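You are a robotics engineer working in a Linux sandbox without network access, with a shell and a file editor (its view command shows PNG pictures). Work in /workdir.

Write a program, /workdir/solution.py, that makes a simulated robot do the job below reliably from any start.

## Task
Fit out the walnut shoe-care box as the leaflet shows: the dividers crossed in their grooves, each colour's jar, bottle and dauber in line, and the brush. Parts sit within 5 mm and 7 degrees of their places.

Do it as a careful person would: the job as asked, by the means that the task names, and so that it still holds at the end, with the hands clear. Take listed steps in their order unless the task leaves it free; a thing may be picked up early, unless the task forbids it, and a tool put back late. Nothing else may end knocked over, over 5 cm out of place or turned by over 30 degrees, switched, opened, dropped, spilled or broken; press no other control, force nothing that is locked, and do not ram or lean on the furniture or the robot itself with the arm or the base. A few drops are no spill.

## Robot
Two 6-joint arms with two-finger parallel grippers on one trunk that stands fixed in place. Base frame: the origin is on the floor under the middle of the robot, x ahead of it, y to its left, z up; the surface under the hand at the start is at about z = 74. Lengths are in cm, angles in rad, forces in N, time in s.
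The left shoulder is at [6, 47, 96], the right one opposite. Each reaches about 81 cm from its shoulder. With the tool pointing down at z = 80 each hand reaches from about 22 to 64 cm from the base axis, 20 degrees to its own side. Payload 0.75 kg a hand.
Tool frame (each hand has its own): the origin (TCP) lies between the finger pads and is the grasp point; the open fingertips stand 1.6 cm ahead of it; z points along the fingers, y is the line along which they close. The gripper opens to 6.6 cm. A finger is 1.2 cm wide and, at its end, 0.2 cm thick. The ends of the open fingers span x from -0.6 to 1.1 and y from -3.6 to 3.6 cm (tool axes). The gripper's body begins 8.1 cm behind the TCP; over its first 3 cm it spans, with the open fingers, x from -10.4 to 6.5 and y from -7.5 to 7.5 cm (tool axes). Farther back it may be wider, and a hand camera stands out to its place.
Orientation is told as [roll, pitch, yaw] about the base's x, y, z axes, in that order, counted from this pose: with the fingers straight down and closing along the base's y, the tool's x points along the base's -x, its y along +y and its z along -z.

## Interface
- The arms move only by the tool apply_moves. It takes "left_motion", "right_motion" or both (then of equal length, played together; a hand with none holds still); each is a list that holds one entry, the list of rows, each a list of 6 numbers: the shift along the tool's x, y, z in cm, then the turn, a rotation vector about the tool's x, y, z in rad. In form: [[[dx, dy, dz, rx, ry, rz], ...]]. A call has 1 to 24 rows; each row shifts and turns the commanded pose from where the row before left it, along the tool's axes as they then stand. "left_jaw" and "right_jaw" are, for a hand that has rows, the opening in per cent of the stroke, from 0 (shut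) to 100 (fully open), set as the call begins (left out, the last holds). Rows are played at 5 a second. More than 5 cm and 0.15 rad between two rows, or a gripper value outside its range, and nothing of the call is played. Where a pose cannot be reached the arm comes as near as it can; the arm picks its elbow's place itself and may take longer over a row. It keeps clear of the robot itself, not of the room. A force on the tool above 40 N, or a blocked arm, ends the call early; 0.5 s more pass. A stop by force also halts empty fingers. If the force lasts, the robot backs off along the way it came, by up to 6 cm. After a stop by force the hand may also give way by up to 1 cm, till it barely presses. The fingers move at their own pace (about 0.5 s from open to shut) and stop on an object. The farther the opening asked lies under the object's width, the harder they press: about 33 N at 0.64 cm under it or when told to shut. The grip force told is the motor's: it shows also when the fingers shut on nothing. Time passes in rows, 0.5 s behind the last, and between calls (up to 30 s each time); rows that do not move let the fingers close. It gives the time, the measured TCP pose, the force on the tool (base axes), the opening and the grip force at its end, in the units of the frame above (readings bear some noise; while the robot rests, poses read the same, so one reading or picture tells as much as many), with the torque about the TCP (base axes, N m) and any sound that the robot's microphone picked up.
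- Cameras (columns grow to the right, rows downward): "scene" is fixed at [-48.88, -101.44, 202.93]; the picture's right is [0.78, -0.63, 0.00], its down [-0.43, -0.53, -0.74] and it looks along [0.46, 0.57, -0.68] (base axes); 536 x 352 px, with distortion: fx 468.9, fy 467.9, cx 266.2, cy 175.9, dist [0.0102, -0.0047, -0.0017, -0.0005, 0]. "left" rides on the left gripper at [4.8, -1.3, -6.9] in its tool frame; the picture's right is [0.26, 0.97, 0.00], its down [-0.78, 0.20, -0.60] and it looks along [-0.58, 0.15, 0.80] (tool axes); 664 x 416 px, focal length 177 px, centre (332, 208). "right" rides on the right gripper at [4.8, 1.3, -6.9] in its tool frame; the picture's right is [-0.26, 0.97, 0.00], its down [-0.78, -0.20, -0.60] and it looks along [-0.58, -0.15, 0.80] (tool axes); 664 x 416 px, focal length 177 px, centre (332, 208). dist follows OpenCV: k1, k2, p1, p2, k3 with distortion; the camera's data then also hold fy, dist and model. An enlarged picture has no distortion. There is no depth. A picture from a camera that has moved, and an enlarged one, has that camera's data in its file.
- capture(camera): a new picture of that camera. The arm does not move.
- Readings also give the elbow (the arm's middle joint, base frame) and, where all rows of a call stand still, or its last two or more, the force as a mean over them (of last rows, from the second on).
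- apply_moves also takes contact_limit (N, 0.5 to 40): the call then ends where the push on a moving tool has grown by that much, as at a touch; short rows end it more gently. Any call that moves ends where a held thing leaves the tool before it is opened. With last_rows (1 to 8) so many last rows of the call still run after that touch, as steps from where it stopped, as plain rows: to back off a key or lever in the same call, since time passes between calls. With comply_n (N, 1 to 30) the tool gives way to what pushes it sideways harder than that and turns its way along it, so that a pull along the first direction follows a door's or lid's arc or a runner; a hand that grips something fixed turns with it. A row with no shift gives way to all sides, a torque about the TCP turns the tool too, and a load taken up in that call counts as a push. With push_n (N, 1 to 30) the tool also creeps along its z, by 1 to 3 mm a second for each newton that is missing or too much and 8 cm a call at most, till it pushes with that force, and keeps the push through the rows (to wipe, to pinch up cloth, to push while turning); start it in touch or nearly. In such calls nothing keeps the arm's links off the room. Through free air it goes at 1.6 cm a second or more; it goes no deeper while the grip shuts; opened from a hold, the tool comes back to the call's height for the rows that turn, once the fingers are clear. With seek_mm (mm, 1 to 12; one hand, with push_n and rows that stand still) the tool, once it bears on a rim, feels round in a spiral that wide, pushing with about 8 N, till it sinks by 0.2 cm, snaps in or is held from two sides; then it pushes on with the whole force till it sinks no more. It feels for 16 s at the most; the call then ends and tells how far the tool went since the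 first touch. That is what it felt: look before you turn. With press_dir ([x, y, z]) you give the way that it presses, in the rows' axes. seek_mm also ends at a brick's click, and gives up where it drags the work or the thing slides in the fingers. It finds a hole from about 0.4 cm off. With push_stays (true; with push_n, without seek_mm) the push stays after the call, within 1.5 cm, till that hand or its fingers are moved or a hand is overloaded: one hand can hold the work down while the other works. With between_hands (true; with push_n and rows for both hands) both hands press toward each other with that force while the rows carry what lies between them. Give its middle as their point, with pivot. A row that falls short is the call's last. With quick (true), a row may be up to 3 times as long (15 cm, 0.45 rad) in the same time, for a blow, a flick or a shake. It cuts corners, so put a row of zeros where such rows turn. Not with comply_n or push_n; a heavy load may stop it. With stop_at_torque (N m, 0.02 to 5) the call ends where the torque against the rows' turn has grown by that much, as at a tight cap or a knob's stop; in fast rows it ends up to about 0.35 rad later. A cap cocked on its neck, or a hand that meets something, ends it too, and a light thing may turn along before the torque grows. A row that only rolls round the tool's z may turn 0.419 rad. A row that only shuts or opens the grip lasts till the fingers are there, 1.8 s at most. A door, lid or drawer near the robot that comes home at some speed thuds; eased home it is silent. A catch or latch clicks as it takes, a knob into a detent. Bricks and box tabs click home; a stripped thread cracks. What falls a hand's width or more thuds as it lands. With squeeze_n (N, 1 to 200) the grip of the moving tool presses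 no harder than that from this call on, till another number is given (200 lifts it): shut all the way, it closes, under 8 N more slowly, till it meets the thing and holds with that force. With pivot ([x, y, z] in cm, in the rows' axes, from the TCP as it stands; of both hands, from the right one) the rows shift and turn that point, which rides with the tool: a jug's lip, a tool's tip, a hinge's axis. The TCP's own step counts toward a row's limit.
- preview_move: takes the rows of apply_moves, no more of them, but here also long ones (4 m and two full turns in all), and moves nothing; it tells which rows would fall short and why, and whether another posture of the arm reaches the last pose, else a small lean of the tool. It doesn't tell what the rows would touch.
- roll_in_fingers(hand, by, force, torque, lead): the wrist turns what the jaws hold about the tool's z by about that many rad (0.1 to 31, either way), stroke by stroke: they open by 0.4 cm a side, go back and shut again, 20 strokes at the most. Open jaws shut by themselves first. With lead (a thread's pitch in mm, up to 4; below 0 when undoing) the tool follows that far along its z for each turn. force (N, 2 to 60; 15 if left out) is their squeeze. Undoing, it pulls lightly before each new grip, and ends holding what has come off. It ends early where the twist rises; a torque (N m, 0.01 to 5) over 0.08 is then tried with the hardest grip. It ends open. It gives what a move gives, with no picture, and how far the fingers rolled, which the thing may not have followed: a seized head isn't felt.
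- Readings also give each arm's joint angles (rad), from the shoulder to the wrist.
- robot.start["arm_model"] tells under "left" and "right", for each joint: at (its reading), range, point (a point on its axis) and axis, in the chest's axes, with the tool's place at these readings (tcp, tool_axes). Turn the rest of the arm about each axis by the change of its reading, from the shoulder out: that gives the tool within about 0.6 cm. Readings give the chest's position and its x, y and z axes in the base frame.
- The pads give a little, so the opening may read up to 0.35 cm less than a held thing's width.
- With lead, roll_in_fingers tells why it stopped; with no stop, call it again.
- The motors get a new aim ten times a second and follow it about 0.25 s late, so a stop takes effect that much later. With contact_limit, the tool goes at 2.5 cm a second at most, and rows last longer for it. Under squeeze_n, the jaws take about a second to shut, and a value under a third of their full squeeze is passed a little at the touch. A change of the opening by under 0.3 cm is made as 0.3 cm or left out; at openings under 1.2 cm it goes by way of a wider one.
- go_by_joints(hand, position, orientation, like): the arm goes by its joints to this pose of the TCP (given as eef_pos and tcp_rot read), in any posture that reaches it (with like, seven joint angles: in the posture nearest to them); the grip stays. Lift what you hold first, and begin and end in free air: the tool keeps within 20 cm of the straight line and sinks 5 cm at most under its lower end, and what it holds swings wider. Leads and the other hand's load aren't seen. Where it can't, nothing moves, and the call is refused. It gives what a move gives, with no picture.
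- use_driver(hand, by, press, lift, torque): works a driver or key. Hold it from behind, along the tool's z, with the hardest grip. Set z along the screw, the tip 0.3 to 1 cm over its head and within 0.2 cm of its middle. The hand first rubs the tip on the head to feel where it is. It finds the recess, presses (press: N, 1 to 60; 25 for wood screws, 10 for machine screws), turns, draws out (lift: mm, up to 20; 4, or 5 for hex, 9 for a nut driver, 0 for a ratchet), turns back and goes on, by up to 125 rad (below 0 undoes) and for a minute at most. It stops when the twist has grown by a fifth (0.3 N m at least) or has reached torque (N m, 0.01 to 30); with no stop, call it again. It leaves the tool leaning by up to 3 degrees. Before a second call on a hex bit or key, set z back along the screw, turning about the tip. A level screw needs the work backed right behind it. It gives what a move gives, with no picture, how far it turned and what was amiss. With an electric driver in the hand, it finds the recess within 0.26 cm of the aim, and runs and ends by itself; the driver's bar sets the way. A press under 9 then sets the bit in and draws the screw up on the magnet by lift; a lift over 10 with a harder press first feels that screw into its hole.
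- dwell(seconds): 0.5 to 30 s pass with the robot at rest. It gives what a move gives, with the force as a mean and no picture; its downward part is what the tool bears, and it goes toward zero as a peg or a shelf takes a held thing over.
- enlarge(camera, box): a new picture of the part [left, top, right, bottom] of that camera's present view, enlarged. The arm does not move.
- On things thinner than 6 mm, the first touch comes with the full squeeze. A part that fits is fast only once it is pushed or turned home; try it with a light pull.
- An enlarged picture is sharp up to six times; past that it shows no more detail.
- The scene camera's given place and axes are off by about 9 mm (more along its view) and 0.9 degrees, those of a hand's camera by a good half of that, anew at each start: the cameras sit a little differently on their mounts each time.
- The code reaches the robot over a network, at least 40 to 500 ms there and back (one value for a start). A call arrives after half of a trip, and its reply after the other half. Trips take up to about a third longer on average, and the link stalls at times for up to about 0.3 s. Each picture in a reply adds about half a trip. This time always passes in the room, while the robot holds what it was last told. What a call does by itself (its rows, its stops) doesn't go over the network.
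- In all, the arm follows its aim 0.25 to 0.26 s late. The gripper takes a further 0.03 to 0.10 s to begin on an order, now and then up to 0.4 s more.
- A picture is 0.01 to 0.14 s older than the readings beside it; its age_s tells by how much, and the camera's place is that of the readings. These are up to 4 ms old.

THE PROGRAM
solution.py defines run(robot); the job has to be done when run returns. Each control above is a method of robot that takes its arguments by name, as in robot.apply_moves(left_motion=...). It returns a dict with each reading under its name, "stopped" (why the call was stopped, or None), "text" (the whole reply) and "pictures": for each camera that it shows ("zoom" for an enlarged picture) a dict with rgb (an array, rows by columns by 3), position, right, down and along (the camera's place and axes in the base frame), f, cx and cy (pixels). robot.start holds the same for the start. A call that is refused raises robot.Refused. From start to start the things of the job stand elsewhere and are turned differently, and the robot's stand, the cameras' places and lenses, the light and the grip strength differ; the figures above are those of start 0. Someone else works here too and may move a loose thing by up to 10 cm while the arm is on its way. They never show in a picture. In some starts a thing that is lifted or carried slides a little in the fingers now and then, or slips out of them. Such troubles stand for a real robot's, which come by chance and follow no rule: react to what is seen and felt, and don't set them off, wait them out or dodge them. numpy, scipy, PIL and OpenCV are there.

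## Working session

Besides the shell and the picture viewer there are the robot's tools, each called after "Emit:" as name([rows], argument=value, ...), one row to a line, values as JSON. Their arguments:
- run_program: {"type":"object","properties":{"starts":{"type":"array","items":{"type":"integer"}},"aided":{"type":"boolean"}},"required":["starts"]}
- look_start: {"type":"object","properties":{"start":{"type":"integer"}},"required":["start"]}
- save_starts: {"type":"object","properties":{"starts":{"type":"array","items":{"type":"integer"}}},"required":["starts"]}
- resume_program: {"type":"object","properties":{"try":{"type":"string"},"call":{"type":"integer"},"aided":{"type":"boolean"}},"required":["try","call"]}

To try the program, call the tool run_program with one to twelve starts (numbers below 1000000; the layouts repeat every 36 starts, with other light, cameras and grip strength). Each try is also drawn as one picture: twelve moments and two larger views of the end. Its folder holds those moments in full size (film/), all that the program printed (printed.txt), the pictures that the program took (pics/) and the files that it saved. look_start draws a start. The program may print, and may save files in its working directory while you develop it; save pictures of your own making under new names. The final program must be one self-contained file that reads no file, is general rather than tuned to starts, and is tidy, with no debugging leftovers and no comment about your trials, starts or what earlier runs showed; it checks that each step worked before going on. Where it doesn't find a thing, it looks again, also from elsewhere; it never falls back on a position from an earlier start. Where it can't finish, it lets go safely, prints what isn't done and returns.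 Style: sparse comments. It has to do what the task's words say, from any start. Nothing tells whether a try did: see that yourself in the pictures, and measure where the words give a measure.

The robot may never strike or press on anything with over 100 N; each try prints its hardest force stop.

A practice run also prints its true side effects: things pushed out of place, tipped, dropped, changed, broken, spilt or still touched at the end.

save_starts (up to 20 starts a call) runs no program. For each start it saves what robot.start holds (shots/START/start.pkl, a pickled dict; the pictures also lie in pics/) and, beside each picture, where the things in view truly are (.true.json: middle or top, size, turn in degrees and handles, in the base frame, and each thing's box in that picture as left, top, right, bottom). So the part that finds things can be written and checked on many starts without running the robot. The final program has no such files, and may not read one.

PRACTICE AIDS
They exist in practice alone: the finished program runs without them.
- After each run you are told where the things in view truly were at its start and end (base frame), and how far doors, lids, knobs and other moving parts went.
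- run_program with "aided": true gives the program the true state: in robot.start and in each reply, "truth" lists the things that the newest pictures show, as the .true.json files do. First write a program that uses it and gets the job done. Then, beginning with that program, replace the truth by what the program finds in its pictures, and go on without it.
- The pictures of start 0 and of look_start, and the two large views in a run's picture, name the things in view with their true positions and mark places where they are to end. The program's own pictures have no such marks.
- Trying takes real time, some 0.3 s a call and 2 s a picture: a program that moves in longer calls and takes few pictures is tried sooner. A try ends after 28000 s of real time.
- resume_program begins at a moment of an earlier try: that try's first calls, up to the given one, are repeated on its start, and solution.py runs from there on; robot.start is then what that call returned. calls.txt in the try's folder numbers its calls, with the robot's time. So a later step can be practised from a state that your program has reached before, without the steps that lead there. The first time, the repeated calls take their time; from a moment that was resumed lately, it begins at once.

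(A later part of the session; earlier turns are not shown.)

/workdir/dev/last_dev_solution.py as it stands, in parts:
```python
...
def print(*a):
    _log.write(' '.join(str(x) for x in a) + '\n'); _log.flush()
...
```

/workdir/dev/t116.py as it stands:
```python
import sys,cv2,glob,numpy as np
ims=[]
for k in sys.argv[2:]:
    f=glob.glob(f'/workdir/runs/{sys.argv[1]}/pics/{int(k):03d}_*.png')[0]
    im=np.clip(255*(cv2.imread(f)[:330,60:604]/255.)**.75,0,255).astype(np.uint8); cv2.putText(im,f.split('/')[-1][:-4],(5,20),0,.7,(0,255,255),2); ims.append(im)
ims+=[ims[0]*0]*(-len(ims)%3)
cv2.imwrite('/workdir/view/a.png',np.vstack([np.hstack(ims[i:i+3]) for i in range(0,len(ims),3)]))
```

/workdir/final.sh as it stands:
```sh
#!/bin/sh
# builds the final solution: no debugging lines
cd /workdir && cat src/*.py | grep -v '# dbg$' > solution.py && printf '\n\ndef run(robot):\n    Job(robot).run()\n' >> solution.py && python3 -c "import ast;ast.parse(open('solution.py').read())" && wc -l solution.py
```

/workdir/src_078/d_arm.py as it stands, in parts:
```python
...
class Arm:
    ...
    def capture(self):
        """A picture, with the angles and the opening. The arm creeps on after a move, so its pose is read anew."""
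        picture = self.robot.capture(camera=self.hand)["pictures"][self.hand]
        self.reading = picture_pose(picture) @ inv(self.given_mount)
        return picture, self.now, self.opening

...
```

```bash
cd /workdir && python3 dev/t116.py 078_start3252 207 219 228; sed -n 1,400p src/d_arm.py | sed -n '/^class Arm/,$p'; awk '/pick .* jar/{n++} n==1{print}' runs/079_start3252/log.txt | cut -c1-170 | head -20
```

```text
class Arm:
    """One arm: its calibration, and moves that allow for the friction in its joints."""

    def __init__(self, robot, hand):
        self.robot, self.hand = robot, hand
        start = robot.start
        self.links = Linkage(start["arm_model"][hand], pose(start["chest position"], np.array(start["chest axes"]).T))
        self.side = np.sign(self.links.shoulder[1])
        self.error = np.zeros(12)  # joint offsets, the fingers' shift, the camera's turn
        self.band = np.array([1.4, 23, 5, 1.5, 4, 2]) / 1000  # half of what each joint's friction swallows
        self.lessons = 0
        self.cast = np.ones(3)
        self.level = 150.0
        self.jaw, self.held, self.grips = OPEN, None, None
        self.note(start)
        self.command = self.links.forward(self.now + self.lead(self.now, np.zeros(6)))
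        self.mount = self.given_mount = inv(self.reading) @ picture_pose(start["pictures"][hand])

    def note(self, reply):
        self.reply = reply
        R = Rotation.from_euler("xyz", reply[self.hand + "_tcp_rot"]).as_matrix() @ DOWN_TOOL
        self.reading = pose(reply[self.hand + "_eef_pos"], R)
        self.opening = reply[self.hand + "_opening"]

    def capture(self):
        """A picture, with the angles and the opening. The arm creeps on after a move, so its pose is read anew."""
        picture = self.robot.capture(camera=self.hand)["pictures"][self.hand]
        self.reading = picture_pose(picture) @ inv(self.given_mount)
        return picture, self.now, self.opening

    def true_pose(self, c, error=None):
        error = self.error if error is None else error
        return self.links.forward(c + error[:6]) @ pose(error[6:9])

    def camera(self, c, error=None):
        error = self.error if error is None else error
        return self.true_pose(c, error) @ about((PAD, 0, TIP), error[9:]) @ self.mount

    def angles(self, T):
        c, short = self.links.solve(T @ pose(-self.error[6:9]))
        return c - self.error[:6], short

    @property
    def now(self):
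        return self.links.solve(self.reading)[0]

    @property
    def tool(self):
        return self.true_pose(self.now)

    @property
    def load(self):
        """The pose of the held part."""
        return self.tool @ inv(self.held[1])

    @property
    def balls(self):
        """The gripper and what it holds, in the tool's frame."""
        balls = gripper_balls(self.side, max(self.opening, self.jaw))
        if self.held:
            part, grasp = self.held
            balls = np.vstack([balls, np.c_[carry(inv(grasp), part.kind.balls[:, :3]), part.kind.balls[:, 3]]])
        return balls

    def strain(self, T):
        """How awkward poses are for this arm; infinite where it can't take them."""
        c, short = self.angles(T)
        margin = np.minimum(c - self.links.low, self.links.high - c).min(-1)
        bend, pitch = c[..., 2], c[..., 4]
        deck = (np.linalg.norm(np.maximum(carry(T, WRIST[:, :3])[..., ::2] - DECK, 0), axis=-1) - WRIST[:, 3]).min(-1)
        fair = (short < 1e-6) & (margin > 0.01) & (bend > STRAIGHTEST + 0.02) & (pitch > 0.17) & (np.abs(c[..., 3]) < 2.1) & (deck > 3.8)
        cost = 8 * np.maximum(0.95 - bend, 0) ** 2 + 6 * np.maximum(0.7 - pitch, 0) ** 2 + np.maximum(bend - 2, 0) ** 2
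        cost += 0.3 * c[..., 3] ** 2 + 0.04 * c[..., 5] ** 2 + 2 * np.maximum(5.3 - deck, 0) ** 2
        cost += 150 * np.maximum(0.055 - margin, 0) + 50 * np.maximum(0.38 - bend, 0) + 50 * np.maximum(0.32 - pitch, 0)
        return np.where(fair, cost, np.inf)

    def lead(self, c, way):
        """How far the command has to run ahead. The shoulder's friction in lifting grows with the arm's reach."""
        reach = self.links.upper * math.cos(c[1]) + self.links.fore * math.cos(c[1] + c[2])
        lead = way * self.band
        lead[1] = (way[1] - 1) * self.band[1] * max(0.3, (reach - 12) / 42)
        return lead

    def learn(self, miss, way):
        """The commanded pose can't be read: what a free move missed by corrects its estimate, and that of the friction."""
        miss = np.clip(miss, -0.02, 0.02) * (way != 0)
        gain = np.maximum((0.3, 0.5, 0.35, 0.2, 0.2, 0.2), 0.6 / (1 + 0.3 * self.lessons))
        rate = np.full(6, 0.05)
        gain[1], rate[1] = (gain[1], 0) if way[1] > 0 else (0.08, 0.2)
        self.command = self.links.forward(self.links.solve(self.command)[0] - gain * miss)
        self.band = np.clip(self.band + rate * way * miss, 0, (0.005, 0.04, 0.012, 0.006, 0.008, 0.006))
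        self.lessons += 1

    def play(self, poses):
        """Sends commanded poses, one a row."""
        for first in range(0, len(poses), 24):
            rows, before = [], self.command
            for T in poses[first:first + 24]:
                step = inv(before) @ T
                rows.append(np.r_[step[:3, 3], turn_of(step[:3, :3])].tolist())
                before = T
            orders = {self.hand + "_motion": [rows], self.hand + "_jaw": float(np.clip(self.jaw / OPEN * 100, 0, 100))}
            try:
                self.note(self.robot.apply_moves(**orders))
            except self.robot.Refused as refusal:
                raise Mishap(str(refusal)) from refusal
            self.command = before
            if self.reply["stopped"] or "out of reach" in self.reply["text"]:
                self.command, self.lessons = self.reading, 0
                raise Stopped(self.reply["stopped"] or "a pose is out of reach")
            if self.held and self.opening < self.grips.width - 0.45:
                raise Stopped("the part has left the fingers")

    def drive(self, commands):
        """Sends commanded angles, one set a row, with rows between where a step is too long."""
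        poses, before = [], self.command
        for T in self.links.forward(commands):
            d = gap(before, T)
            parts = math.ceil(max(np.linalg.norm(d[:3]) / 4.8, np.linalg.norm(d[3:]) / 0.145, 1e-9))
            poses += [between(before, T, (k + 1) / parts) for k in range(parts)]
            before = T
        self.play(poses)

    def track(self, rows):
        """Moves through angles, one set a row, and gives the way that each joint turned last."""
        commands, anchor, way = [], rows[0], np.zeros(6)
        for c in rows[1:]:
            turned = np.abs(c - anchor) > 0.001
            way, anchor = np.where(turned, np.sign(c - anchor), way), np.where(turned, c, anchor)
            commands.append(c + self.lead(c, way))
        self.drive(commands + commands[-1:])
        return way

    def follow(self, path, pace=4.0, free=True):
        path = np.unwrap(np.vstack([self.now, path]), axis=0)
        steps = np.diff(path, axis=0)
        lengths = np.maximum(np.linalg.norm(np.diff(self.links.forward(path)[:, :3, 3], axis=0), axis=1),
                             np.maximum(28 * np.linalg.norm(steps, axis=1), 1e-6))
        along, marks = np.r_[0, np.cumsum(lengths)], [0.0]
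        while marks[-1] < along[-1]:
            marks.append(marks[-1] + min(pace, 0.3 * pace + 0.7 * marks[-1], 0.15 * pace + 0.45 * (along[-1] - marks[-1])))
        way = self.track(np.array([np.interp(marks, along, joint) for joint in path.T]).T)
        if free and self.reply[self.hand + "_ft_force"][2] < 10:
            self.learn(path[-1] - self.now, way)

    def nimble(self, c, point):
        """Angles that shift a point of the tool by 1 cm in x and in y, or turn it about the vertical, by waist and wrist alone."""
        here = self.true_pose(c) @ pose(point)
        slopes = np.array([gap(here, self.true_pose(c + 1e-4 * e) @ pose(point)) for e in np.eye(6)]).T / 1e-4
        weights = np.array([1, 1, 0.1, 1, 1, 8])[:, None]
        light = slopes * weights * (1, 0, 0, 1, 1, 1)
        return (np.linalg.solve(light.T @ light + 0.3 * np.eye(6), light.T) * weights.T)[:, [0, 1, 5]]

    def glide(self, T, pace=2.0, free=True):
        """Moves the tool along a straight line to a true pose."""
        here = self.tool
        count = 1 + int(np.linalg.norm(T[:3, 3] - here[:3, 3]) / 1.5)
        self.follow(self.angles(np.array([between(here, T, (k + 1) / count) for k in range(count)]))[0], pace, free)

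    def settle(self, T, point, across=0.1, tries=3):
        """Trims the level place of a point of the tool, and its heading, without turning the heavy joints back."""
        for _ in range(tries):
            d = gap(self.tool @ pose(point), T @ pose(point))
            if math.hypot(d[0], d[1]) < across and abs(d[5]) < 0.008:
                return
            self.follow([self.now + self.nimble(self.now, point) @ d[[0, 1, 5]]])

    def height(self, T, point):
        return (carry(self.tool, point) - carry(T, point))[2]

    def descend(self, T, point, across=0.1):
        """Comes down to a pose in two steps, so that the friction is known for the last."""
        for _ in range(2):
            for rest in (0.45, 0.05, 0.0):
                if self.height(T, point) > rest + 0.15:
                    self.glide(shifted(T, rest * UP), 1.0)
            self.settle(T, point, across)
            if self.height(T, point) > -0.25:
                return
            self.glide(shifted(T, 1.0 * UP), 1.0)
        self.glide(T, 1.0)

    def grip(self, width):
        self.jaw = width
        self.play([self.command] * 2)
  pick blue jar left lean 32 cost 0.9  
   [call 164 picture 44]
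   box fit 0.66 0.64 329 [ 0.032 -0.05   0.013  0.002 -0.     0.003]
  confirm blue jar left score 0.47 off [-0.01  0.03 -0.05  0.    0.    0.  ]
   down [ 0.066 -0.052 -0.08  -0.006 -0.008 -0.004]
   opening 3.96 [ 0.046 -0.032 -0.099 -0.004 -0.007 -0.003]
   [call 171 picture 45]
   lifted [0.3, 0.31] 64 [ 0.015 -0.016 -0.081  0.002  0.005 -0.001]
   [call 175 picture 46]
   held [0.5, 0.5] 64 [ 0.076 -0.024 -0.138  0.002  0.007 -0.001]
   box fit 0.68 0.64 332 [ 0.099  0.075 -0.055  0.002 -0.006  0.001]
   down [ 0.071 -0.144  0.076 -0.005  0.003 -0.003]
   [call 181 picture 47]
   box fit 0.69 0.69 508 [ 0.088  0.049 -0.047  0.003 -0.007  0.001]
  placed blue jar [-0.17 -0.01 -0.05 -0.   -0.01 -0.  ]
```

View /workdir/view/a.png

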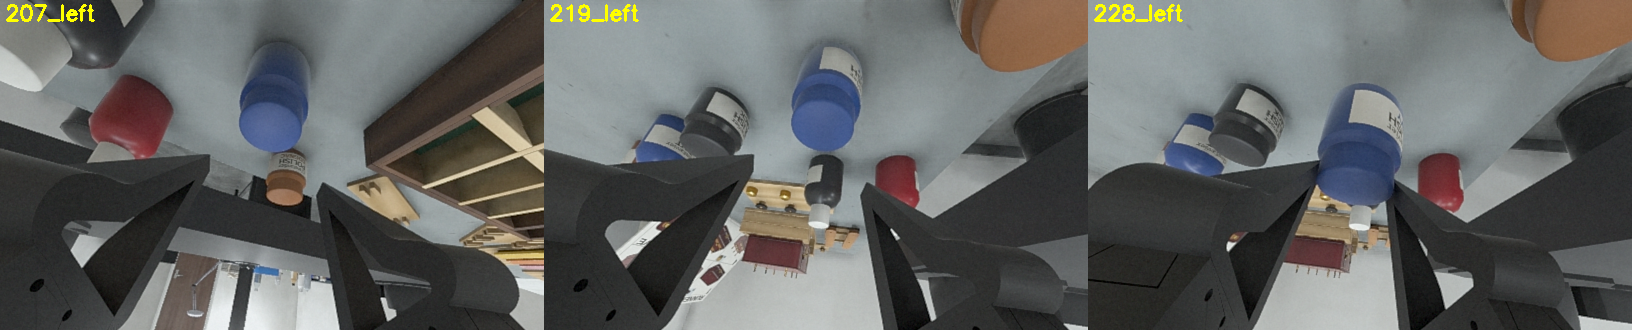

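```bash
cd /workdir && cat > solution.py <<'EOF'
def run(robot):
    print(robot.start["stopped"])
    print(robot.start["text"][:1500])
    robot.capture(camera="left")
    robot.capture(camera="scene")
    robot.capture(camera="right")
    robot.enlarge(camera="scene", box=[170, 60, 330, 170])
EOF
```

```text
(no output)
```

Emit:
resume_program(try="078_start3252", call=176)

```text
start 3252: the program ran to its end; ended at 429 s after 4 calls; force stops 1, the hardest at 40 N; side effects: valet jar blue is still touched; picture: runs/080_start3252/film.png
truly, at the start (base frame, cm): walnut shoe-care box middle [42.9, -3.7, 76.2], turned -86.0 degrees; long divider middle [27.1, -4.4, 76.5], turned -105.0 degrees; short divider middle [35.8, -26.6, 76.5], turned -35.0 degrees; short divider middle [33.4, -30.0, 76.5], turned -35.0 degrees; short divider middle [30.9, -33.5, 76.5], turned -35.0 degrees; black polish jar middle [44.0, 22.6, 76.6], turned -99.0 degrees; black tint bottle middle [34.0, 29.9, 78.2], turned 93.0 degrees; black dauber middle [59.0, -31.4, 79.8], turned -81.0 degrees; brown polish jar middle [26.1, 13.6, 76.6], turned 104.0 degrees; brown tint bottle middle [58.9, 30.1, 78.2], turned 69.0 degrees; brown dauber middle [50.7, -32.7, 79.8], turned -81.0 degrees; red polish jar middle [57.6, 11.8, 76.6], turned 143.0 degrees; red tint bottle middle [25.7, 29.0, 78.2], turned -122.0 degrees; red dauber middle [46.5, -33.4, 79.8], turned -81.0 degrees; blue polish jar middle [33.8, 19.4, 76.6], turned -76.0 degrees; blue tint bottle middle [51.3, 25.7, 78.2], turned -78.0 degrees
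truly, at the end (base frame, cm): walnut shoe-care box middle [42.8, -3.8, 76.2], turned -86.0 degrees; long divider middle [41.5, -1.1, 76.7], turned -86.0 degrees; short divider middle [42.0, -6.9, 76.7], turned 4.0 degrees; short divider middle [41.5, -1.2, 76.7], turned 4.0 degrees; short divider middle [41.1, 4.6, 76.7], turned 4.0 degrees; black polish jar middle [44.0, 22.6, 76.6], turned -99.0 degrees; black tint bottle middle [34.0, 29.9, 78.2], turned 93.0 degrees; black dauber middle [59.0, -31.4, 79.8], turned -81.0 degrees; brown polish jar middle [26.1, 13.6, 76.6], turned 104.0 degrees; brown tint bottle middle [58.9, 30.1, 78.2], turned 69.0 degrees; brown dauber middle [50.7, -32.7, 79.8], turned -81.0 degrees; red polish jar middle [57.6, 11.8, 76.6], turned 143.0 degrees; red tint bottle middle [25.7, 29.0, 78.2], turned -122.0 degrees; red dauber middle [46.5, -33.4, 79.8], turned -81.0 degrees; blue polish jar middle [33.9, 19.3, 76.7], turned -75.0 degrees; blue tint bottle middle [51.3, 25.7, 78.2], turned -78.0 degrees
stopped in row 1 (left hand): the force on the tool passed its limit at 40 N (the readings are from after the stop); the commanded pose is now the measured one
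time: 426.6
left_eef_pos: [33.85, 19.54, 78.92]
left_tcp_rot: [-0.017, -0.515, -2.917]
left_ft_force: [-0.5, 0.1, 1.3]
left_mean force: [-1.57, 1.84, 3.41]
left_torque: [-0.02, -0.04, -0.01]
left_opening: 3.98
left_grasp_force: 32.8
left_joint angles: [0.599, 0.653, 0.0, 1.642, 0.377, 1.248, -2.517]
left_elbow: [25.01, 34.1, 116.22]
right_eef_pos: [29.61, -41.87, 105.49]
right_tcp_rot: [0.023, -0.093, 0.164]
right_ft_force: [-0.2, 0.2, 0.3]
right_mean force: [1.58, 0.64, -0.72]
right_torque: [-0.03, -0.02, 0.03]
right_opening: 6.59
right_grasp_force: 0.0
right_joint angles: [0.197, -0.45, 0.0, 2.028, 0.019, 1.471, 0.03]
right_elbow: [-1.5, -48.52, 125.6]
left joints allow a turn about the tool's z of: [0.524, -5.585]
chest position: [0.0, -0.02, 96.01]
chest axes: [[1.0, 0.0, 0.0], [0.0, 1.0, 0.0], [0.0, 0.0, 1.0]]
stops so far: 1, the hardest at 40 N
stopped in row 1 (left hand): the force on the tool passed its limit at 40 N (the readings are from after the stop); the commanded pose is now the measured one
```

```bash
cd /workdir && ./final.sh && cmp solution.py final_078.py && echo same
```

```text
2210 solution.py
same
```

Emit:
run_program(starts=[3263,3264,3265,3266,3267,3268,3269,3270,3271,3272,3273,3274])

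```text
start 3263: the program ran to its end; ended at 1122 s after 579 calls; force stops 0; side effects: none; picture: runs/081_start3263/film.png
truly, at the start (base frame, cm): walnut shoe-care box middle [52.1, 1.1, 76.2], turned -89.0 degrees; long divider middle [38.4, -1.0, 76.5], turned -85.0 degrees; short divider middle [43.3, -18.1, 76.5], turned -4.0 degrees; short divider middle [43.0, -22.3, 76.5], turned -4.0 degrees; short divider middle [42.7, -26.5, 76.5], turned -4.0 degrees; black polish jar middle [54.3, 22.3, 76.6], turned 153.0 degrees; black tint bottle middle [41.8, 30.5, 78.2], turned -90.0 degrees; black dauber middle [68.0, -27.4, 79.8], turned -82.0 degrees; brown polish jar middle [36.3, 20.7, 76.6], turned 57.0 degrees; brown tint bottle middle [65.4, 34.1, 78.2], turned 47.0 degrees; brown dauber middle [59.7, -28.5, 79.8], turned -82.0 degrees; red polish jar middle [66.4, 23.8, 76.6], turned -67.0 degrees; red tint bottle middle [51.2, 35.5, 78.2], turned -99.0 degrees; red dauber middle [55.5, -29.1, 79.8], turned -82.0 degrees; blue polish jar middle [44.6, 23.1, 76.6], turned -63.0 degrees; blue tint bottle middle [64.0, 14.8, 78.2], turned -176.0 degrees
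truly, at the end (base frame, cm): walnut shoe-care box middle [52.1, 1.1, 76.2], turned -89.0 degrees; long divider middle [50.9, 3.8, 76.7], turned -89.0 degrees; short divider middle [51.0, 3.9, 76.7], turned 1.0 degrees; short divider middle [51.1, -2.0, 76.7], turned -179.0 degrees; short divider middle [50.8, 9.6, 76.7], turned -179.0 degrees; black polish jar middle [47.9, 12.5, 77.6], turned 154.0 degrees; black tint bottle middle [53.8, 12.7, 79.2], turned -134.0 degrees; black dauber middle [58.1, 12.7, 80.2], turned -7.0 degrees; brown polish jar middle [48.1, 6.5, 77.6], turned -2.0 degrees; brown tint bottle middle [53.9, 6.8, 79.2], turned 18.0 degrees; brown dauber middle [58.2, 6.9, 80.2], turned -142.0 degrees; red polish jar middle [47.9, 1.0, 77.6], turned -80.0 degrees; red tint bottle middle [53.9, 0.9, 79.2], turned 126.0 degrees; red dauber middle [58.3, 1.1, 80.2], turned -157.0 degrees; blue polish jar middle [48.3, -5.0, 77.6], turned 178.0 degrees; blue tint bottle middle [54.1, -5.0, 79.2], turned 140.0 degrees
Recovering: the black jar isn't where it was.
The box is fitted out.

start 3264: the program ran to its end; ended at 1028 s after 494 calls; force stops 0; side effects: none; picture: runs/081_start3264/film.png
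truly, at the start (base frame, cm): walnut shoe-care box middle [46.3, 2.7, 76.2], turned -91.0 degrees; long divider middle [31.9, 0.0, 76.5], turned -77.0 degrees; short divider middle [33.1, -16.1, 76.5], turned 4.0 degrees; short divider middle [33.4, -20.3, 76.5], turned 4.0 degrees; short divider middle [33.7, -24.5, 76.5], turned 4.0 degrees; black polish jar middle [67.8, 30.8, 76.6], turned 174.0 degrees; black tint bottle middle [39.7, 33.4, 78.2], turned -26.0 degrees; black dauber middle [59.0, -29.1, 79.8], turned -91.0 degrees; brown polish jar middle [51.0, 31.2, 76.6], turned 179.0 degrees; brown tint bottle middle [58.8, 33.0, 78.2], turned -80.0 degrees; brown dauber middle [50.6, -29.0, 79.8], turned -91.0 degrees; red polish jar middle [64.9, 17.6, 76.6], turned 52.0 degrees; red tint bottle middle [33.2, 25.5, 78.2], turned 141.0 degrees; red dauber middle [46.4, -29.0, 79.8], turned -91.0 degrees; blue polish jar middle [49.0, 24.0, 76.6], turned -62.0 degrees; blue tint bottle middle [62.4, 8.6, 78.2], turned -127.0 degrees
truly, at the end (base frame, cm): walnut shoe-care box middle [46.1, 2.7, 76.2], turned -91.0 degrees; long divider middle [45.0, 5.5, 76.7], turned -91.0 degrees; short divider middle [45.0, -0.3, 76.7], turned 179.0 degrees; short divider middle [45.0, 5.5, 76.7], turned 179.0 degrees; short divider middle [45.1, 11.3, 76.7], turned -1.0 degrees; black polish jar middle [42.3, 14.1, 77.6], turned 173.0 degrees; black tint bottle middle [48.0, 14.1, 79.2], turned -42.0 degrees; black dauber middle [52.4, 14.0, 80.2], turned 13.0 degrees; brown polish jar middle [42.1, 8.3, 77.6], turned 148.0 degrees; brown tint bottle middle [48.1, 8.3, 79.2], turned -111.0 degrees; brown dauber middle [52.4, 8.3, 80.2], turned 44.0 degrees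; red polish jar middle [42.1, 2.5, 77.6], turned 66.0 degrees; red tint bottle middle [47.9, 2.5, 79.2], turned 65.0 degrees; red dauber middle [52.3, 2.4, 80.2], turned 29.0 degrees; blue polish jar middle [42.2, -3.2, 77.6], turned -137.0 degrees; blue tint bottle middle [47.9, -3.4, 79.2], turned -157.0 degrees
The box is fitted out.

start 3265: the program ran to its end; ended at 985 s after 470 calls; force stops 0; side effects: none; picture: runs/081_start3265/film.png
truly, at the start (base frame, cm): walnut shoe-care box middle [43.0, 0.7, 76.2], turned -89.0 degrees; long divider middle [27.3, 4.1, 76.5], turned -100.0 degrees; short divider middle [31.2, -18.4, 76.5], turned 2.0 degrees; short divider middle [31.3, -22.6, 76.5], turned 2.0 degrees; short divider middle [31.5, -26.8, 76.5], turned 2.0 degrees; black polish jar middle [58.0, 5.2, 76.6], turned 96.0 degrees; black tint bottle middle [31.3, 23.4, 78.2], turned -46.0 degrees; black dauber middle [53.4, -27.0, 79.8], turned -75.0 degrees; brown polish jar middle [56.3, 19.3, 76.6], turned -113.0 degrees; brown tint bottle middle [53.3, 31.8, 78.2], turned -151.0 degrees; brown dauber middle [45.2, -29.2, 79.8], turned -75.0 degrees; red polish jar middle [44.2, 31.8, 76.6], turned 26.0 degrees; red tint bottle middle [22.8, 20.7, 78.2], turned 132.0 degrees; red dauber middle [41.2, -30.3, 79.8], turned -75.0 degrees; blue polish jar middle [43.0, 22.3, 76.6], turned 82.0 degrees; blue tint bottle middle [35.0, 35.6, 78.2], turned -12.0 degrees
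truly, at the end (base frame, cm): walnut shoe-care box middle [42.9, 0.7, 76.2], turned -88.0 degrees; long divider middle [41.7, 3.4, 76.7], turned -88.0 degrees; short divider middle [42.0, -2.4, 76.7], turned 2.0 degrees; short divider middle [41.7, 3.4, 76.7], turned -178.0 degrees; short divider middle [41.6, 9.2, 76.7], turned -178.0 degrees; black polish jar middle [38.6, 12.1, 77.6], turned 174.0 degrees; black tint bottle middle [44.5, 12.1, 79.2], turned -44.0 degrees; black dauber middle [48.9, 12.4, 80.2], turned -133.0 degrees; brown polish jar middle [38.7, 6.2, 77.6], turned -126.0 degrees; brown tint bottle middle [44.7, 6.4, 79.2], turned -179.0 degrees; brown dauber middle [48.9, 6.6, 80.2], turned 67.0 degrees; red polish jar middle [38.9, 0.5, 77.6], turned -31.0 degrees; red tint bottle middle [44.7, 0.6, 79.2], turned -136.0 degrees; red dauber middle [49.2, 0.7, 80.2], turned 51.0 degrees; blue polish jar middle [39.2, -5.4, 77.6], turned -6.0 degrees; blue tint bottle middle [45.0, -5.3, 79.2], turned -145.0 degrees
The box is fitted out.

start 3266: the program ran to its end; ended at 962 s after 510 calls; force stops 0; side effects: none; picture: runs/081_start3266/film.png
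truly, at the start (base frame, cm): walnut shoe-care box middle [51.4, -9.9, 76.2], turned -93.0 degrees; long divider middle [36.1, -5.8, 76.5], turned -99.0 degrees; short divider middle [40.1, -31.0, 76.5], turned 8.0 degrees; short divider middle [40.7, -35.2, 76.5], turned 8.0 degrees; short divider middle [41.3, -39.4, 76.5], turned 8.0 degrees; black polish jar middle [66.6, -12.1, 76.6], turned -129.0 degrees; black tint bottle middle [57.9, 10.4, 78.2], turned 103.0 degrees; black dauber middle [74.7, -36.3, 79.8], turned -72.0 degrees; brown polish jar middle [36.8, 13.6, 76.6], turned -144.0 degrees; brown tint bottle middle [66.5, -3.5, 78.2], turned -126.0 degrees; brown dauber middle [66.7, -38.8, 79.8], turned -72.0 degrees; red polish jar middle [57.8, 17.8, 76.6], turned -8.0 degrees; red tint bottle middle [43.5, 25.3, 78.2], turned -138.0 degrees; red dauber middle [62.7, -40.1, 79.8], turned -72.0 degrees; blue polish jar middle [45.6, 10.5, 76.6], turned -67.0 degrees; blue tint bottle middle [72.4, 30.1, 78.2], turned 86.0 degrees
truly, at the end (base frame, cm): walnut shoe-care box middle [51.3, -9.9, 76.2], turned -92.0 degrees; long divider middle [50.4, -7.1, 76.7], turned -92.0 degrees; short divider middle [50.1, -12.9, 76.7], turned -2.0 degrees; short divider middle [50.4, -7.1, 76.7], turned 178.0 degrees; short divider middle [50.6, -1.3, 76.7], turned 178.0 degrees; black polish jar middle [47.9, 1.8, 77.6], turned -72.0 degrees; black tint bottle middle [53.6, 1.3, 79.2], turned 70.0 degrees; black dauber middle [58.1, 1.2, 80.2], turned -46.0 degrees; brown polish jar middle [47.6, -4.3, 77.6], turned 124.0 degrees; brown tint bottle middle [53.4, -4.4, 79.2], turned -69.0 degrees; brown dauber middle [57.7, -4.5, 80.2], turned -59.0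 degrees; red polish jar middle [47.3, -9.9, 77.6], turned 36.0 degrees; red tint bottle middle [53.0, -10.3, 79.2], turned 69.0 degrees; red dauber middle [57.5, -10.3, 80.2], turned -44.0 degrees; blue polish jar middle [47.1, -15.6, 77.6], turned 36.0 degrees; blue tint bottle middle [53.0, -16.0, 79.2], turned 112.0 degrees
Recovering: the fingers missed the blue jar.
Recovering: the blue dauber isn't where it was.
The box is fitted out.

start 3267: the program ran to its end; ended at 845 s after 463 calls; force stops 0; side effects: none; picture: runs/081_start3267/film.png
truly, at the start (base frame, cm): walnut shoe-care box middle [46.8, -12.8, 76.2], turned -91.0 degrees; long divider middle [33.9, -14.8, 76.5], turned -91.0 degrees; short divider middle [33.1, -35.6, 76.5], turned -2.0 degrees; short divider middle [33.0, -39.8, 76.5], turned -2.0 degrees; short divider middle [32.9, -44.0, 76.5], turned -2.0 degrees; black polish jar middle [62.1, -21.3, 76.6], turned 65.0 degrees; black tint bottle middle [42.7, 20.3, 78.2], turned -98.0 degrees; black dauber middle [59.9, -43.2, 79.8], turned -81.0 degrees; brown polish jar middle [35.4, 9.7, 76.6], turned 118.0 degrees; brown tint bottle middle [58.6, 13.9, 78.2], turned 44.0 degrees; brown dauber middle [51.7, -44.6, 79.8], turned -81.0 degrees; red polish jar middle [61.7, 4.0, 76.6], turned -56.0 degrees; red tint bottle middle [34.4, 18.8, 78.2], turned -2.0 degrees; red dauber middle [47.5, -45.2, 79.8], turned -81.0 degrees; blue polish jar middle [26.1, -11.1, 76.6], turned -153.0 degrees; blue tint bottle middle [46.7, 9.0, 78.2], turned -15.0 degrees
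truly, at the end (base frame, cm): walnut shoe-care box middle [46.8, -12.8, 76.2], turned -91.0 degrees; long divider middle [45.8, -10.0, 76.7], turned -91.0 degrees; short divider middle [45.6, -15.8, 76.7], turned -1.0 degrees; short divider middle [45.8, -10.0, 76.7], turned 179.0 degrees; short divider middle [45.9, -4.2, 76.7], turned -1.0 degrees; black polish jar middle [43.3, -1.2, 77.6], turned 93.0 degrees; black tint bottle middle [48.9, -1.3, 79.2], turned -24.0 degrees; black dauber middle [53.2, -1.5, 80.2], turned -7.0 degrees; brown polish jar middle [42.9, -6.9, 77.6], turned 146.0 degrees; brown tint bottle middle [48.8, -7.3, 79.2], turned 72.0 degrees; brown dauber middle [53.2, -7.3, 80.2], turned -21.0 degrees; red polish jar middle [42.7, -12.9, 77.6], turned -73.0 degrees; red tint bottle middle [48.7, -12.9, 79.2], turned -94.0 degrees; red dauber middle [53.1, -13.1, 80.2], turned -21.0 degrees; blue polish jar middle [42.6, -18.6, 77.6], turned 176.0 degrees; blue tint bottle middle [48.5, -18.7, 79.2], turned -121.0 degrees
Recovering: the box isn't where it was.
The box is fitted out.

start 3268: the program ran to its end; ended at 859 s after 466 calls; force stops 0; side effects: none; picture: runs/081_start3268/film.png
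truly, at the start (base frame, cm): walnut shoe-care box middle [41.5, -7.0, 76.2], turned -91.0 degrees; long divider middle [27.0, -1.4, 76.5], turned -91.0 degrees; short divider middle [28.1, -27.3, 76.5], turned 12.0 degrees; short divider middle [29.0, -31.4, 76.5], turned 12.0 degrees; short divider middle [29.9, -35.5, 76.5], turned 12.0 degrees; black polish jar middle [55.0, -5.7, 76.6], turned 64.0 degrees; black tint bottle middle [49.5, 16.3, 78.2], turned 79.0 degrees; black dauber middle [54.4, -41.0, 79.8], turned -90.0 degrees; brown polish jar middle [39.7, 23.8, 76.6], turned -101.0 degrees; brown tint bottle middle [38.6, 15.6, 78.2], turned 179.0 degrees; brown dauber middle [46.0, -41.0, 79.8], turned -90.0 degrees; red polish jar middle [56.2, 10.1, 76.6], turned -91.0 degrees; red tint bottle middle [59.7, 31.6, 78.2], turned -85.0 degrees; red dauber middle [41.8, -41.0, 79.8], turned -90.0 degrees; blue polish jar middle [29.1, 15.1, 76.6], turned -166.0 degrees; blue tint bottle middle [57.1, 3.0, 78.2], turned 151.0 degrees
truly, at the end (base frame, cm): walnut shoe-care box middle [41.5, -7.1, 76.2], turned -91.0 degrees; long divider middle [40.4, -4.3, 76.7], turned -91.0 degrees; short divider middle [40.3, -10.1, 76.7], turned -1.0 degrees; short divider middle [40.4, -4.3, 76.7], turned 179.0 degrees; short divider middle [40.5, 1.5, 76.7], turned 179.0 degrees; black polish jar middle [37.6, 4.5, 77.6], turned 78.0 degrees; black tint bottle middle [43.3, 4.5, 79.2], turned 62.0 degrees; black dauber middle [47.9, 4.4, 80.2], turned -122.0 degrees; brown polish jar middle [37.6, -1.3, 77.6], turned -133.0 degrees; brown tint bottle middle [43.5, -1.5, 79.2], turned 132.0 degrees; brown dauber middle [47.8, -1.5, 80.2], turned -1.0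 degrees; red polish jar middle [37.7, -7.3, 77.6], turned -122.0 degrees; red tint bottle middle [43.4, -7.4, 79.2], turned -162.0 degrees; red dauber middle [47.6, -7.3, 80.2], turned -61.0 degrees; blue polish jar middle [37.3, -12.9, 77.6], turned -93.0 degrees; blue tint bottle middle [43.4, -13.2, 79.2], turned 149.0 degrees
The box is fitted out.

start 3269: the program ran to its end; ended at 1166 s after 551 calls; force stops 0; side effects: none; picture: runs/081_start3269/film.png
truly, at the start (base frame, cm): walnut shoe-care box middle [51.5, 1.8, 76.2], turned -90.0 degrees; long divider middle [36.5, 1.4, 76.5], turned -105.0 degrees; short divider middle [41.7, -22.3, 76.5], turned -5.0 degrees; short divider middle [41.3, -26.5, 76.5], turned -5.0 degrees; short divider middle [41.0, -30.7, 76.5], turned -5.0 degrees; black polish jar middle [73.8, 32.1, 76.6], turned 17.0 degrees; black tint bottle middle [38.9, 23.6, 78.2], turned -109.0 degrees; black dauber middle [66.5, -27.9, 79.8], turned -96.0 degrees; brown polish jar middle [49.3, 34.1, 76.6], turned -9.0 degrees; brown tint bottle middle [60.0, 31.2, 78.2], turned -109.0 degrees; brown dauber middle [58.2, -27.0, 79.8], turned -96.0 degrees; red polish jar middle [64.8, -4.8, 76.6], turned 105.0 degrees; red tint bottle middle [61.2, 23.5, 78.2], turned -68.0 degrees; red dauber middle [54.0, -26.6, 79.8], turned -96.0 degrees; blue polish jar middle [50.2, 26.1, 76.6], turned 157.0 degrees; blue tint bottle middle [65.3, 15.5, 78.2], turned 55.0 degrees
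truly, at the end (base frame, cm): walnut shoe-care box middle [51.5, 1.8, 76.2], turned -90.0 degrees; long divider middle [50.4, 4.6, 76.7], turned -90.0 degrees; short divider middle [50.4, -1.3, 76.7], turned 0.0 degrees; short divider middle [50.4, 4.6, 76.7], turned 0.0 degrees; short divider middle [50.4, 10.4, 76.7], turned 180.0 degrees; black polish jar middle [47.7, 13.1, 77.6], turned -89.0 degrees; black tint bottle middle [53.3, 13.3, 79.2], turned -68.0 degrees; black dauber middle [57.8, 13.3, 80.2], turned -37.0 degrees; brown polish jar middle [47.6, 7.4, 77.6], turned -38.0 degrees; brown tint bottle middle [53.5, 7.3, 79.2], turned -125.0 degrees; brown dauber middle [57.7, 7.4, 80.2], turned -156.0 degrees; red polish jar middle [47.5, 1.5, 77.6], turned 164.0 degrees; red tint bottle middle [53.6, 1.7, 79.2], turned -68.0 degrees; red dauber middle [57.8, 1.6, 80.2], turned -179.0 degrees; blue polish jar middle [47.7, -4.3, 77.6], turned -113.0 degrees; blue tint bottle middle [53.6, -4.2, 79.2], turned 55.0 degrees
Recovering: stopped in row 8 (left hand): the held thing left the tool.
Recovering: the black bottle isn't where it was.
The box is fitted out.

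start 3270: the program ran to its end; ended at 1034 s after 527 calls; force stops 0; side effects: none; picture: runs/081_start3270/film.png
truly, at the start (base frame, cm): walnut shoe-care box middle [41.9, -12.5, 76.2], turned -89.0 degrees; long divider middle [26.4, -14.8, 76.5], turned -91.0 degrees; short divider middle [36.3, -32.9, 76.5], turned -26.0 degrees; short divider middle [34.5, -36.7, 76.5], turned -26.0 degrees; short divider middle [32.6, -40.5, 76.5], turned -26.0 degrees; black polish jar middle [47.2, 11.1, 76.6], turned -132.0 degrees; black tint bottle middle [55.2, -2.4, 78.2], turned -87.0 degrees; black dauber middle [60.9, -39.2, 79.8], turned -65.0 degrees; brown polish jar middle [24.6, 3.4, 76.6], turned -22.0 degrees; brown tint bottle middle [55.4, 13.5, 78.2], turned -40.0 degrees; brown dauber middle [53.3, -42.8, 79.8], turned -65.0 degrees; red polish jar middle [55.3, 5.4, 76.6], turned -50.0 degrees; red tint bottle middle [28.9, 14.3, 78.2], turned 179.0 degrees; red dauber middle [49.5, -44.6, 79.8], turned -65.0 degrees; blue polish jar middle [36.8, 10.0, 76.6], turned -67.0 degrees; blue tint bottle middle [60.7, -16.5, 78.2], turned 81.0 degrees
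truly, at the end (base frame, cm): walnut shoe-care box middle [41.9, -12.6, 76.2], turned -89.0 degrees; long divider middle [40.8, -9.8, 76.7], turned -89.0 degrees; short divider middle [40.8, -15.7, 76.7], turned 1.0 degrees; short divider middle [40.8, -9.8, 76.7], turned 1.0 degrees; short divider middle [40.7, -4.0, 76.7], turned -179.0 degrees; black polish jar middle [37.8, -1.3, 77.6], turned -160.0 degrees; black tint bottle middle [43.5, -1.1, 79.2], turned -90.0 degrees; black dauber middle [47.9, -1.0, 80.2], turned -4.0 degrees; brown polish jar middle [37.7, -6.9, 77.6], turned 12.0 degrees; brown tint bottle middle [43.8, -7.0, 79.2], turned -24.0 degrees; brown dauber middle [48.0, -6.9, 80.2], turned -4.0 degrees; red polish jar middle [38.1, -13.0, 77.6], turned -50.0 degrees; red tint bottle middle [43.6, -12.6, 79.2], turned 104.0 degrees; red dauber middle [48.1, -12.6, 80.2], turned -19.0 degrees; blue polish jar middle [37.8, -18.5, 77.6], turned -22.0 degrees; blue tint bottle middle [43.9, -18.4, 79.2], turned 36.0 degrees
Recovering: stopped in row 7 (left hand): the held thing left the tool.
Recovering: stopped in row 5 (right hand): the held thing left the tool.
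Recovering: the box isn't where it was.
The box is fitted out.

start 3271: the program ran to its end; ended at 1005 s after 510 calls; force stops 0; side effects: none; picture: runs/081_start3271/film.png
truly, at the start (base frame, cm): walnut shoe-care box middle [40.8, -1.5, 76.2], turned -93.0 degrees; long divider middle [26.6, -5.7, 76.5], turned -81.0 degrees; short divider middle [28.4, -25.1, 76.5], turned -3.0 degrees; short divider middle [28.2, -29.3, 76.5], turned -3.0 degrees; short divider middle [28.0, -33.5, 76.5], turned -3.0 degrees; black polish jar middle [44.3, 20.7, 76.6], turned 91.0 degrees; black tint bottle middle [36.4, 26.3, 78.2], turned -44.0 degrees; black dauber middle [54.1, -35.0, 79.8], turned -85.0 degrees; brown polish jar middle [28.2, 15.1, 76.6], turned 100.0 degrees; brown tint bottle middle [62.0, 25.0, 78.2], turned 84.0 degrees; brown dauber middle [45.8, -35.8, 79.8], turned -85.0 degrees; red polish jar middle [56.5, 3.3, 76.6], turned -46.0 degrees; red tint bottle middle [26.1, 27.3, 78.2], turned 55.0 degrees; red dauber middle [41.6, -36.2, 79.8], turned -85.0 degrees; blue polish jar middle [58.2, 36.5, 76.6], turned -52.0 degrees; blue tint bottle middle [47.9, 28.7, 78.2], turned -105.0 degrees
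truly, at the end (base frame, cm): walnut shoe-care box middle [40.9, -1.2, 76.2], turned -93.0 degrees; long divider middle [40.0, 1.6, 76.7], turned -93.0 degrees; short divider middle [39.6, -4.2, 76.7], turned -3.0 degrees; short divider middle [40.0, 1.6, 76.7], turned 177.0 degrees; short divider middle [40.3, 7.4, 76.7], turned 177.0 degrees; black polish jar middle [37.7, 10.5, 77.6], turned 72.0 degrees; black tint bottle middle [43.6, 10.1, 79.2], turned -63.0 degrees; black dauber middle [47.8, 9.9, 80.2], turned 47.0 degrees; brown polish jar middle [37.2, 4.8, 77.6], turned 111.0 degrees; brown tint bottle middle [43.3, 4.3, 79.2], turned 49.0 degrees; brown dauber middle [47.5, 4.1, 80.2], turned 63.0 degrees; red polish jar middle [37.0, -1.2, 77.6], turned -20.0 degrees; red tint bottle middle [42.8, -1.5, 79.2], turned -55.0 degrees; red dauber middle [47.1, -1.7, 80.2], turned 0.0 degrees; blue polish jar middle [36.8, -6.9, 77.6], turned -131.0 degrees; blue tint bottle middle [42.5, -7.2, 79.2], turned 131.0 degrees
The box is fitted out.

start 3272: the program ran to its end; ended at 1050 s after 546 calls; force stops 0; side effects: none; picture: runs/081_start3272/film.png
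truly, at the start (base frame, cm): walnut shoe-care box middle [48.0, -3.1, 76.2], turned -90.0 degrees; long divider middle [34.7, -2.9, 76.5], turned -81.0 degrees; short divider middle [34.0, -21.5, 76.5], turned 0.0 degrees; short divider middle [34.0, -25.7, 76.5], turned 0.0 degrees; short divider middle [34.0, -29.9, 76.5], turned 0.0 degrees; black polish jar middle [68.5, 29.8, 76.6], turned 32.0 degrees; black tint bottle middle [42.6, 25.2, 78.2], turned 11.0 degrees; black dauber middle [58.2, -35.3, 79.8], turned -95.0 degrees; brown polish jar middle [31.9, 18.6, 76.6], turned 169.0 degrees; brown tint bottle middle [63.5, 5.5, 78.2], turned 56.0 degrees; brown dauber middle [49.8, -34.6, 79.8], turned -95.0 degrees; red polish jar middle [60.6, 14.2, 76.6], turned 116.0 degrees; red tint bottle middle [26.8, 29.5, 78.2], turned -174.0 degrees; red dauber middle [45.6, -34.2, 79.8], turned -95.0 degrees; blue polish jar middle [42.5, 16.8, 76.6], turned -64.0 degrees; blue tint bottle middle [52.9, 27.7, 78.2], turned 26.0 degrees
truly, at the end (base frame, cm): walnut shoe-care box middle [47.7, -3.2, 76.2], turned -89.0 degrees; long divider middle [46.6, -0.5, 76.7], turned -90.0 degrees; short divider middle [46.7, -6.3, 76.7], turned 1.0 degrees; short divider middle [46.6, -0.5, 76.7], turned -179.0 degrees; short divider middle [46.6, 5.3, 76.7], turned 0.0 degrees; black polish jar middle [43.8, 8.1, 77.6], turned -42.0 degrees; black tint bottle middle [49.4, 8.2, 79.2], turned 27.0 degrees; black dauber middle [53.9, 8.3, 80.2], turned -142.0 degrees; brown polish jar middle [43.9, 2.3, 77.6], turned -131.0 degrees; brown tint bottle middle [49.7, 2.4, 79.2], turned -3.0 degrees; brown dauber middle [54.0, 2.5, 80.2], turned 41.0 degrees; red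 polish jar middle [43.8, -3.6, 77.6], turned 86.0 degrees; red tint bottle middle [49.6, -3.4, 79.2], turned -54.0 degrees; red dauber middle [53.9, -3.3, 80.2], turned 40.0 degrees; blue polish jar middle [43.9, -9.2, 77.6], turned 165.0 degrees; blue tint bottle middle [49.9, -9.3, 79.2], turned 71.0 degrees
Recovering: the box isn't where it was.
The box is fitted out.

start 3273: the program ran to its end; ended at 1020 s after 550 calls; force stops 0; side effects: none; picture: runs/081_start3273/film.png
truly, at the start (base frame, cm): walnut shoe-care box middle [48.9, -3.0, 76.2], turned 89.0 degrees; long divider middle [27.2, 4.0, 76.5], turned -80.0 degrees; short divider middle [28.6, -14.5, 76.5], turned 5.0 degrees; short divider middle [29.0, -18.7, 76.5], turned 5.0 degrees; short divider middle [29.4, -22.9, 76.5], turned 5.0 degrees; black polish jar middle [44.2, 24.7, 76.6], turned 171.0 degrees; black tint bottle middle [35.0, 34.6, 78.2], turned 17.0 degrees; black dauber middle [53.5, -26.1, 79.8], turned -88.0 degrees; brown polish jar middle [27.4, 20.9, 76.6], turned -122.0 degrees; brown tint bottle middle [59.9, 37.1, 78.2], turned -79.0 degrees; brown dauber middle [45.2, -26.4, 79.8], turned -88.0 degrees; red polish jar middle [52.3, 21.1, 76.6], turned 58.0 degrees; red tint bottle middle [25.6, 32.2, 78.2], turned 116.0 degrees; red dauber middle [41.0, -26.5, 79.8], turned -88.0 degrees; blue polish jar middle [35.6, 25.8, 76.6], turned -62.0 degrees; blue tint bottle middle [62.2, 28.4, 78.2], turned -59.0 degrees
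truly, at the end (base frame, cm): walnut shoe-care box middle [48.8, -3.1, 76.2], turned 89.0 degrees; long divider middle [49.8, -5.9, 76.7], turned -91.0 degrees; short divider middle [49.8, -5.9, 76.7], turned 179.0 degrees; short divider middle [49.8, -11.6, 76.7], turned -1.0 degrees; short divider middle [50.0, -0.1, 76.7], turned 179.0 degrees; black polish jar middle [52.4, -14.4, 77.6], turned 109.0 degrees; black tint bottle middle [46.8, -14.6, 79.2], turned 120.0 degrees; black dauber middle [42.3, -14.4, 80.2], turned -75.0 degrees; brown polish jar middle [52.7, -8.9, 77.6], turned 146.0 degrees; brown tint bottle middle [47.2, -8.8, 79.2], turned 175.0 degrees; brown dauber middle [42.5, -8.5, 80.2], turned -74.0 degrees; red polish jar middle [52.8, -3.1, 77.6], turned 117.0 degrees; red tint bottle middle [47.2, -2.9, 79.2], turned -125.0 degrees; red dauber middle [42.5, -2.7, 80.2], turned -45.0 degrees; blue polish jar middle [52.9, 2.7, 77.6], turned 161.0 degrees; blue tint bottle middle [47.4, 2.9, 79.2], turned -90.0 degrees
Recovering: the black jar isn't where it was.
The box is fitted out.

start 3274: the program ran to its end; ended at 873 s after 459 calls; force stops 0; side effects: none; picture: runs/081_start3274/film.png
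truly, at the start (base frame, cm): walnut shoe-care box middle [42.0, -8.3, 76.2], turned -88.0 degrees; long divider middle [28.8, -14.0, 76.5], turned -95.0 degrees; short divider middle [33.1, -30.6, 76.5], turned -22.0 degrees; short divider middle [31.5, -34.5, 76.5], turned -22.0 degrees; short divider middle [29.9, -38.4, 76.5], turned -22.0 degrees; black polish jar middle [58.5, -0.2, 76.6], turned 96.0 degrees; black tint bottle middle [57.8, 28.3, 78.2], turned -37.0 degrees; black dauber middle [56.1, -37.1, 79.8], turned -90.0 degrees; brown polish jar middle [27.5, 19.0, 76.6], turned 51.0 degrees; brown tint bottle middle [42.4, 25.0, 78.2], turned -141.0 degrees; brown dauber middle [47.7, -37.1, 79.8], turned -90.0 degrees; red polish jar middle [50.7, 11.4, 76.6], turned 11.0 degrees; red tint bottle middle [24.8, 34.9, 78.2], turned 117.0 degrees; red dauber middle [43.5, -37.1, 79.8], turned -90.0 degrees; blue polish jar middle [39.8, 15.1, 76.6], turned -53.0 degrees; blue tint bottle middle [62.2, 9.0, 78.2], turned 175.0 degrees
truly, at the end (base frame, cm): walnut shoe-care box middle [42.1, -8.3, 76.2], turned -88.0 degrees; long divider middle [40.9, -5.6, 76.7], turned -88.0 degrees; short divider middle [41.1, -11.4, 76.7], turned 2.0 degrees; short divider middle [40.9, -5.6, 76.7], turned 2.0 degrees; short divider middle [40.8, 0.2, 76.7], turned -178.0 degrees; black polish jar middle [37.9, 3.2, 77.6], turned 157.0 degrees; black tint bottle middle [43.5, 3.2, 79.2], turned -66.0 degrees; black dauber middle [48.0, 3.3, 80.2], turned -134.0 degrees; brown polish jar middle [38.1, -2.9, 77.6], turned -23.0 degrees; brown tint bottle middle [43.9, -2.7, 79.2], turned 145.0 degrees; brown dauber middle [48.1, -2.4, 80.2], turned -133.0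 degrees; red polish jar middle [38.3, -8.7, 77.6], turned -18.0 degrees; red tint bottle middle [43.9, -8.5, 79.2], turned -32.0 degrees; red dauber middle [48.4, -8.2, 80.2], turned -104.0 degrees; blue polish jar middle [38.4, -14.5, 77.6], turned -158.0 degrees; blue tint bottle middle [44.2, -14.2, 79.2], turned 176.0 degrees
The box is fitted out.
```

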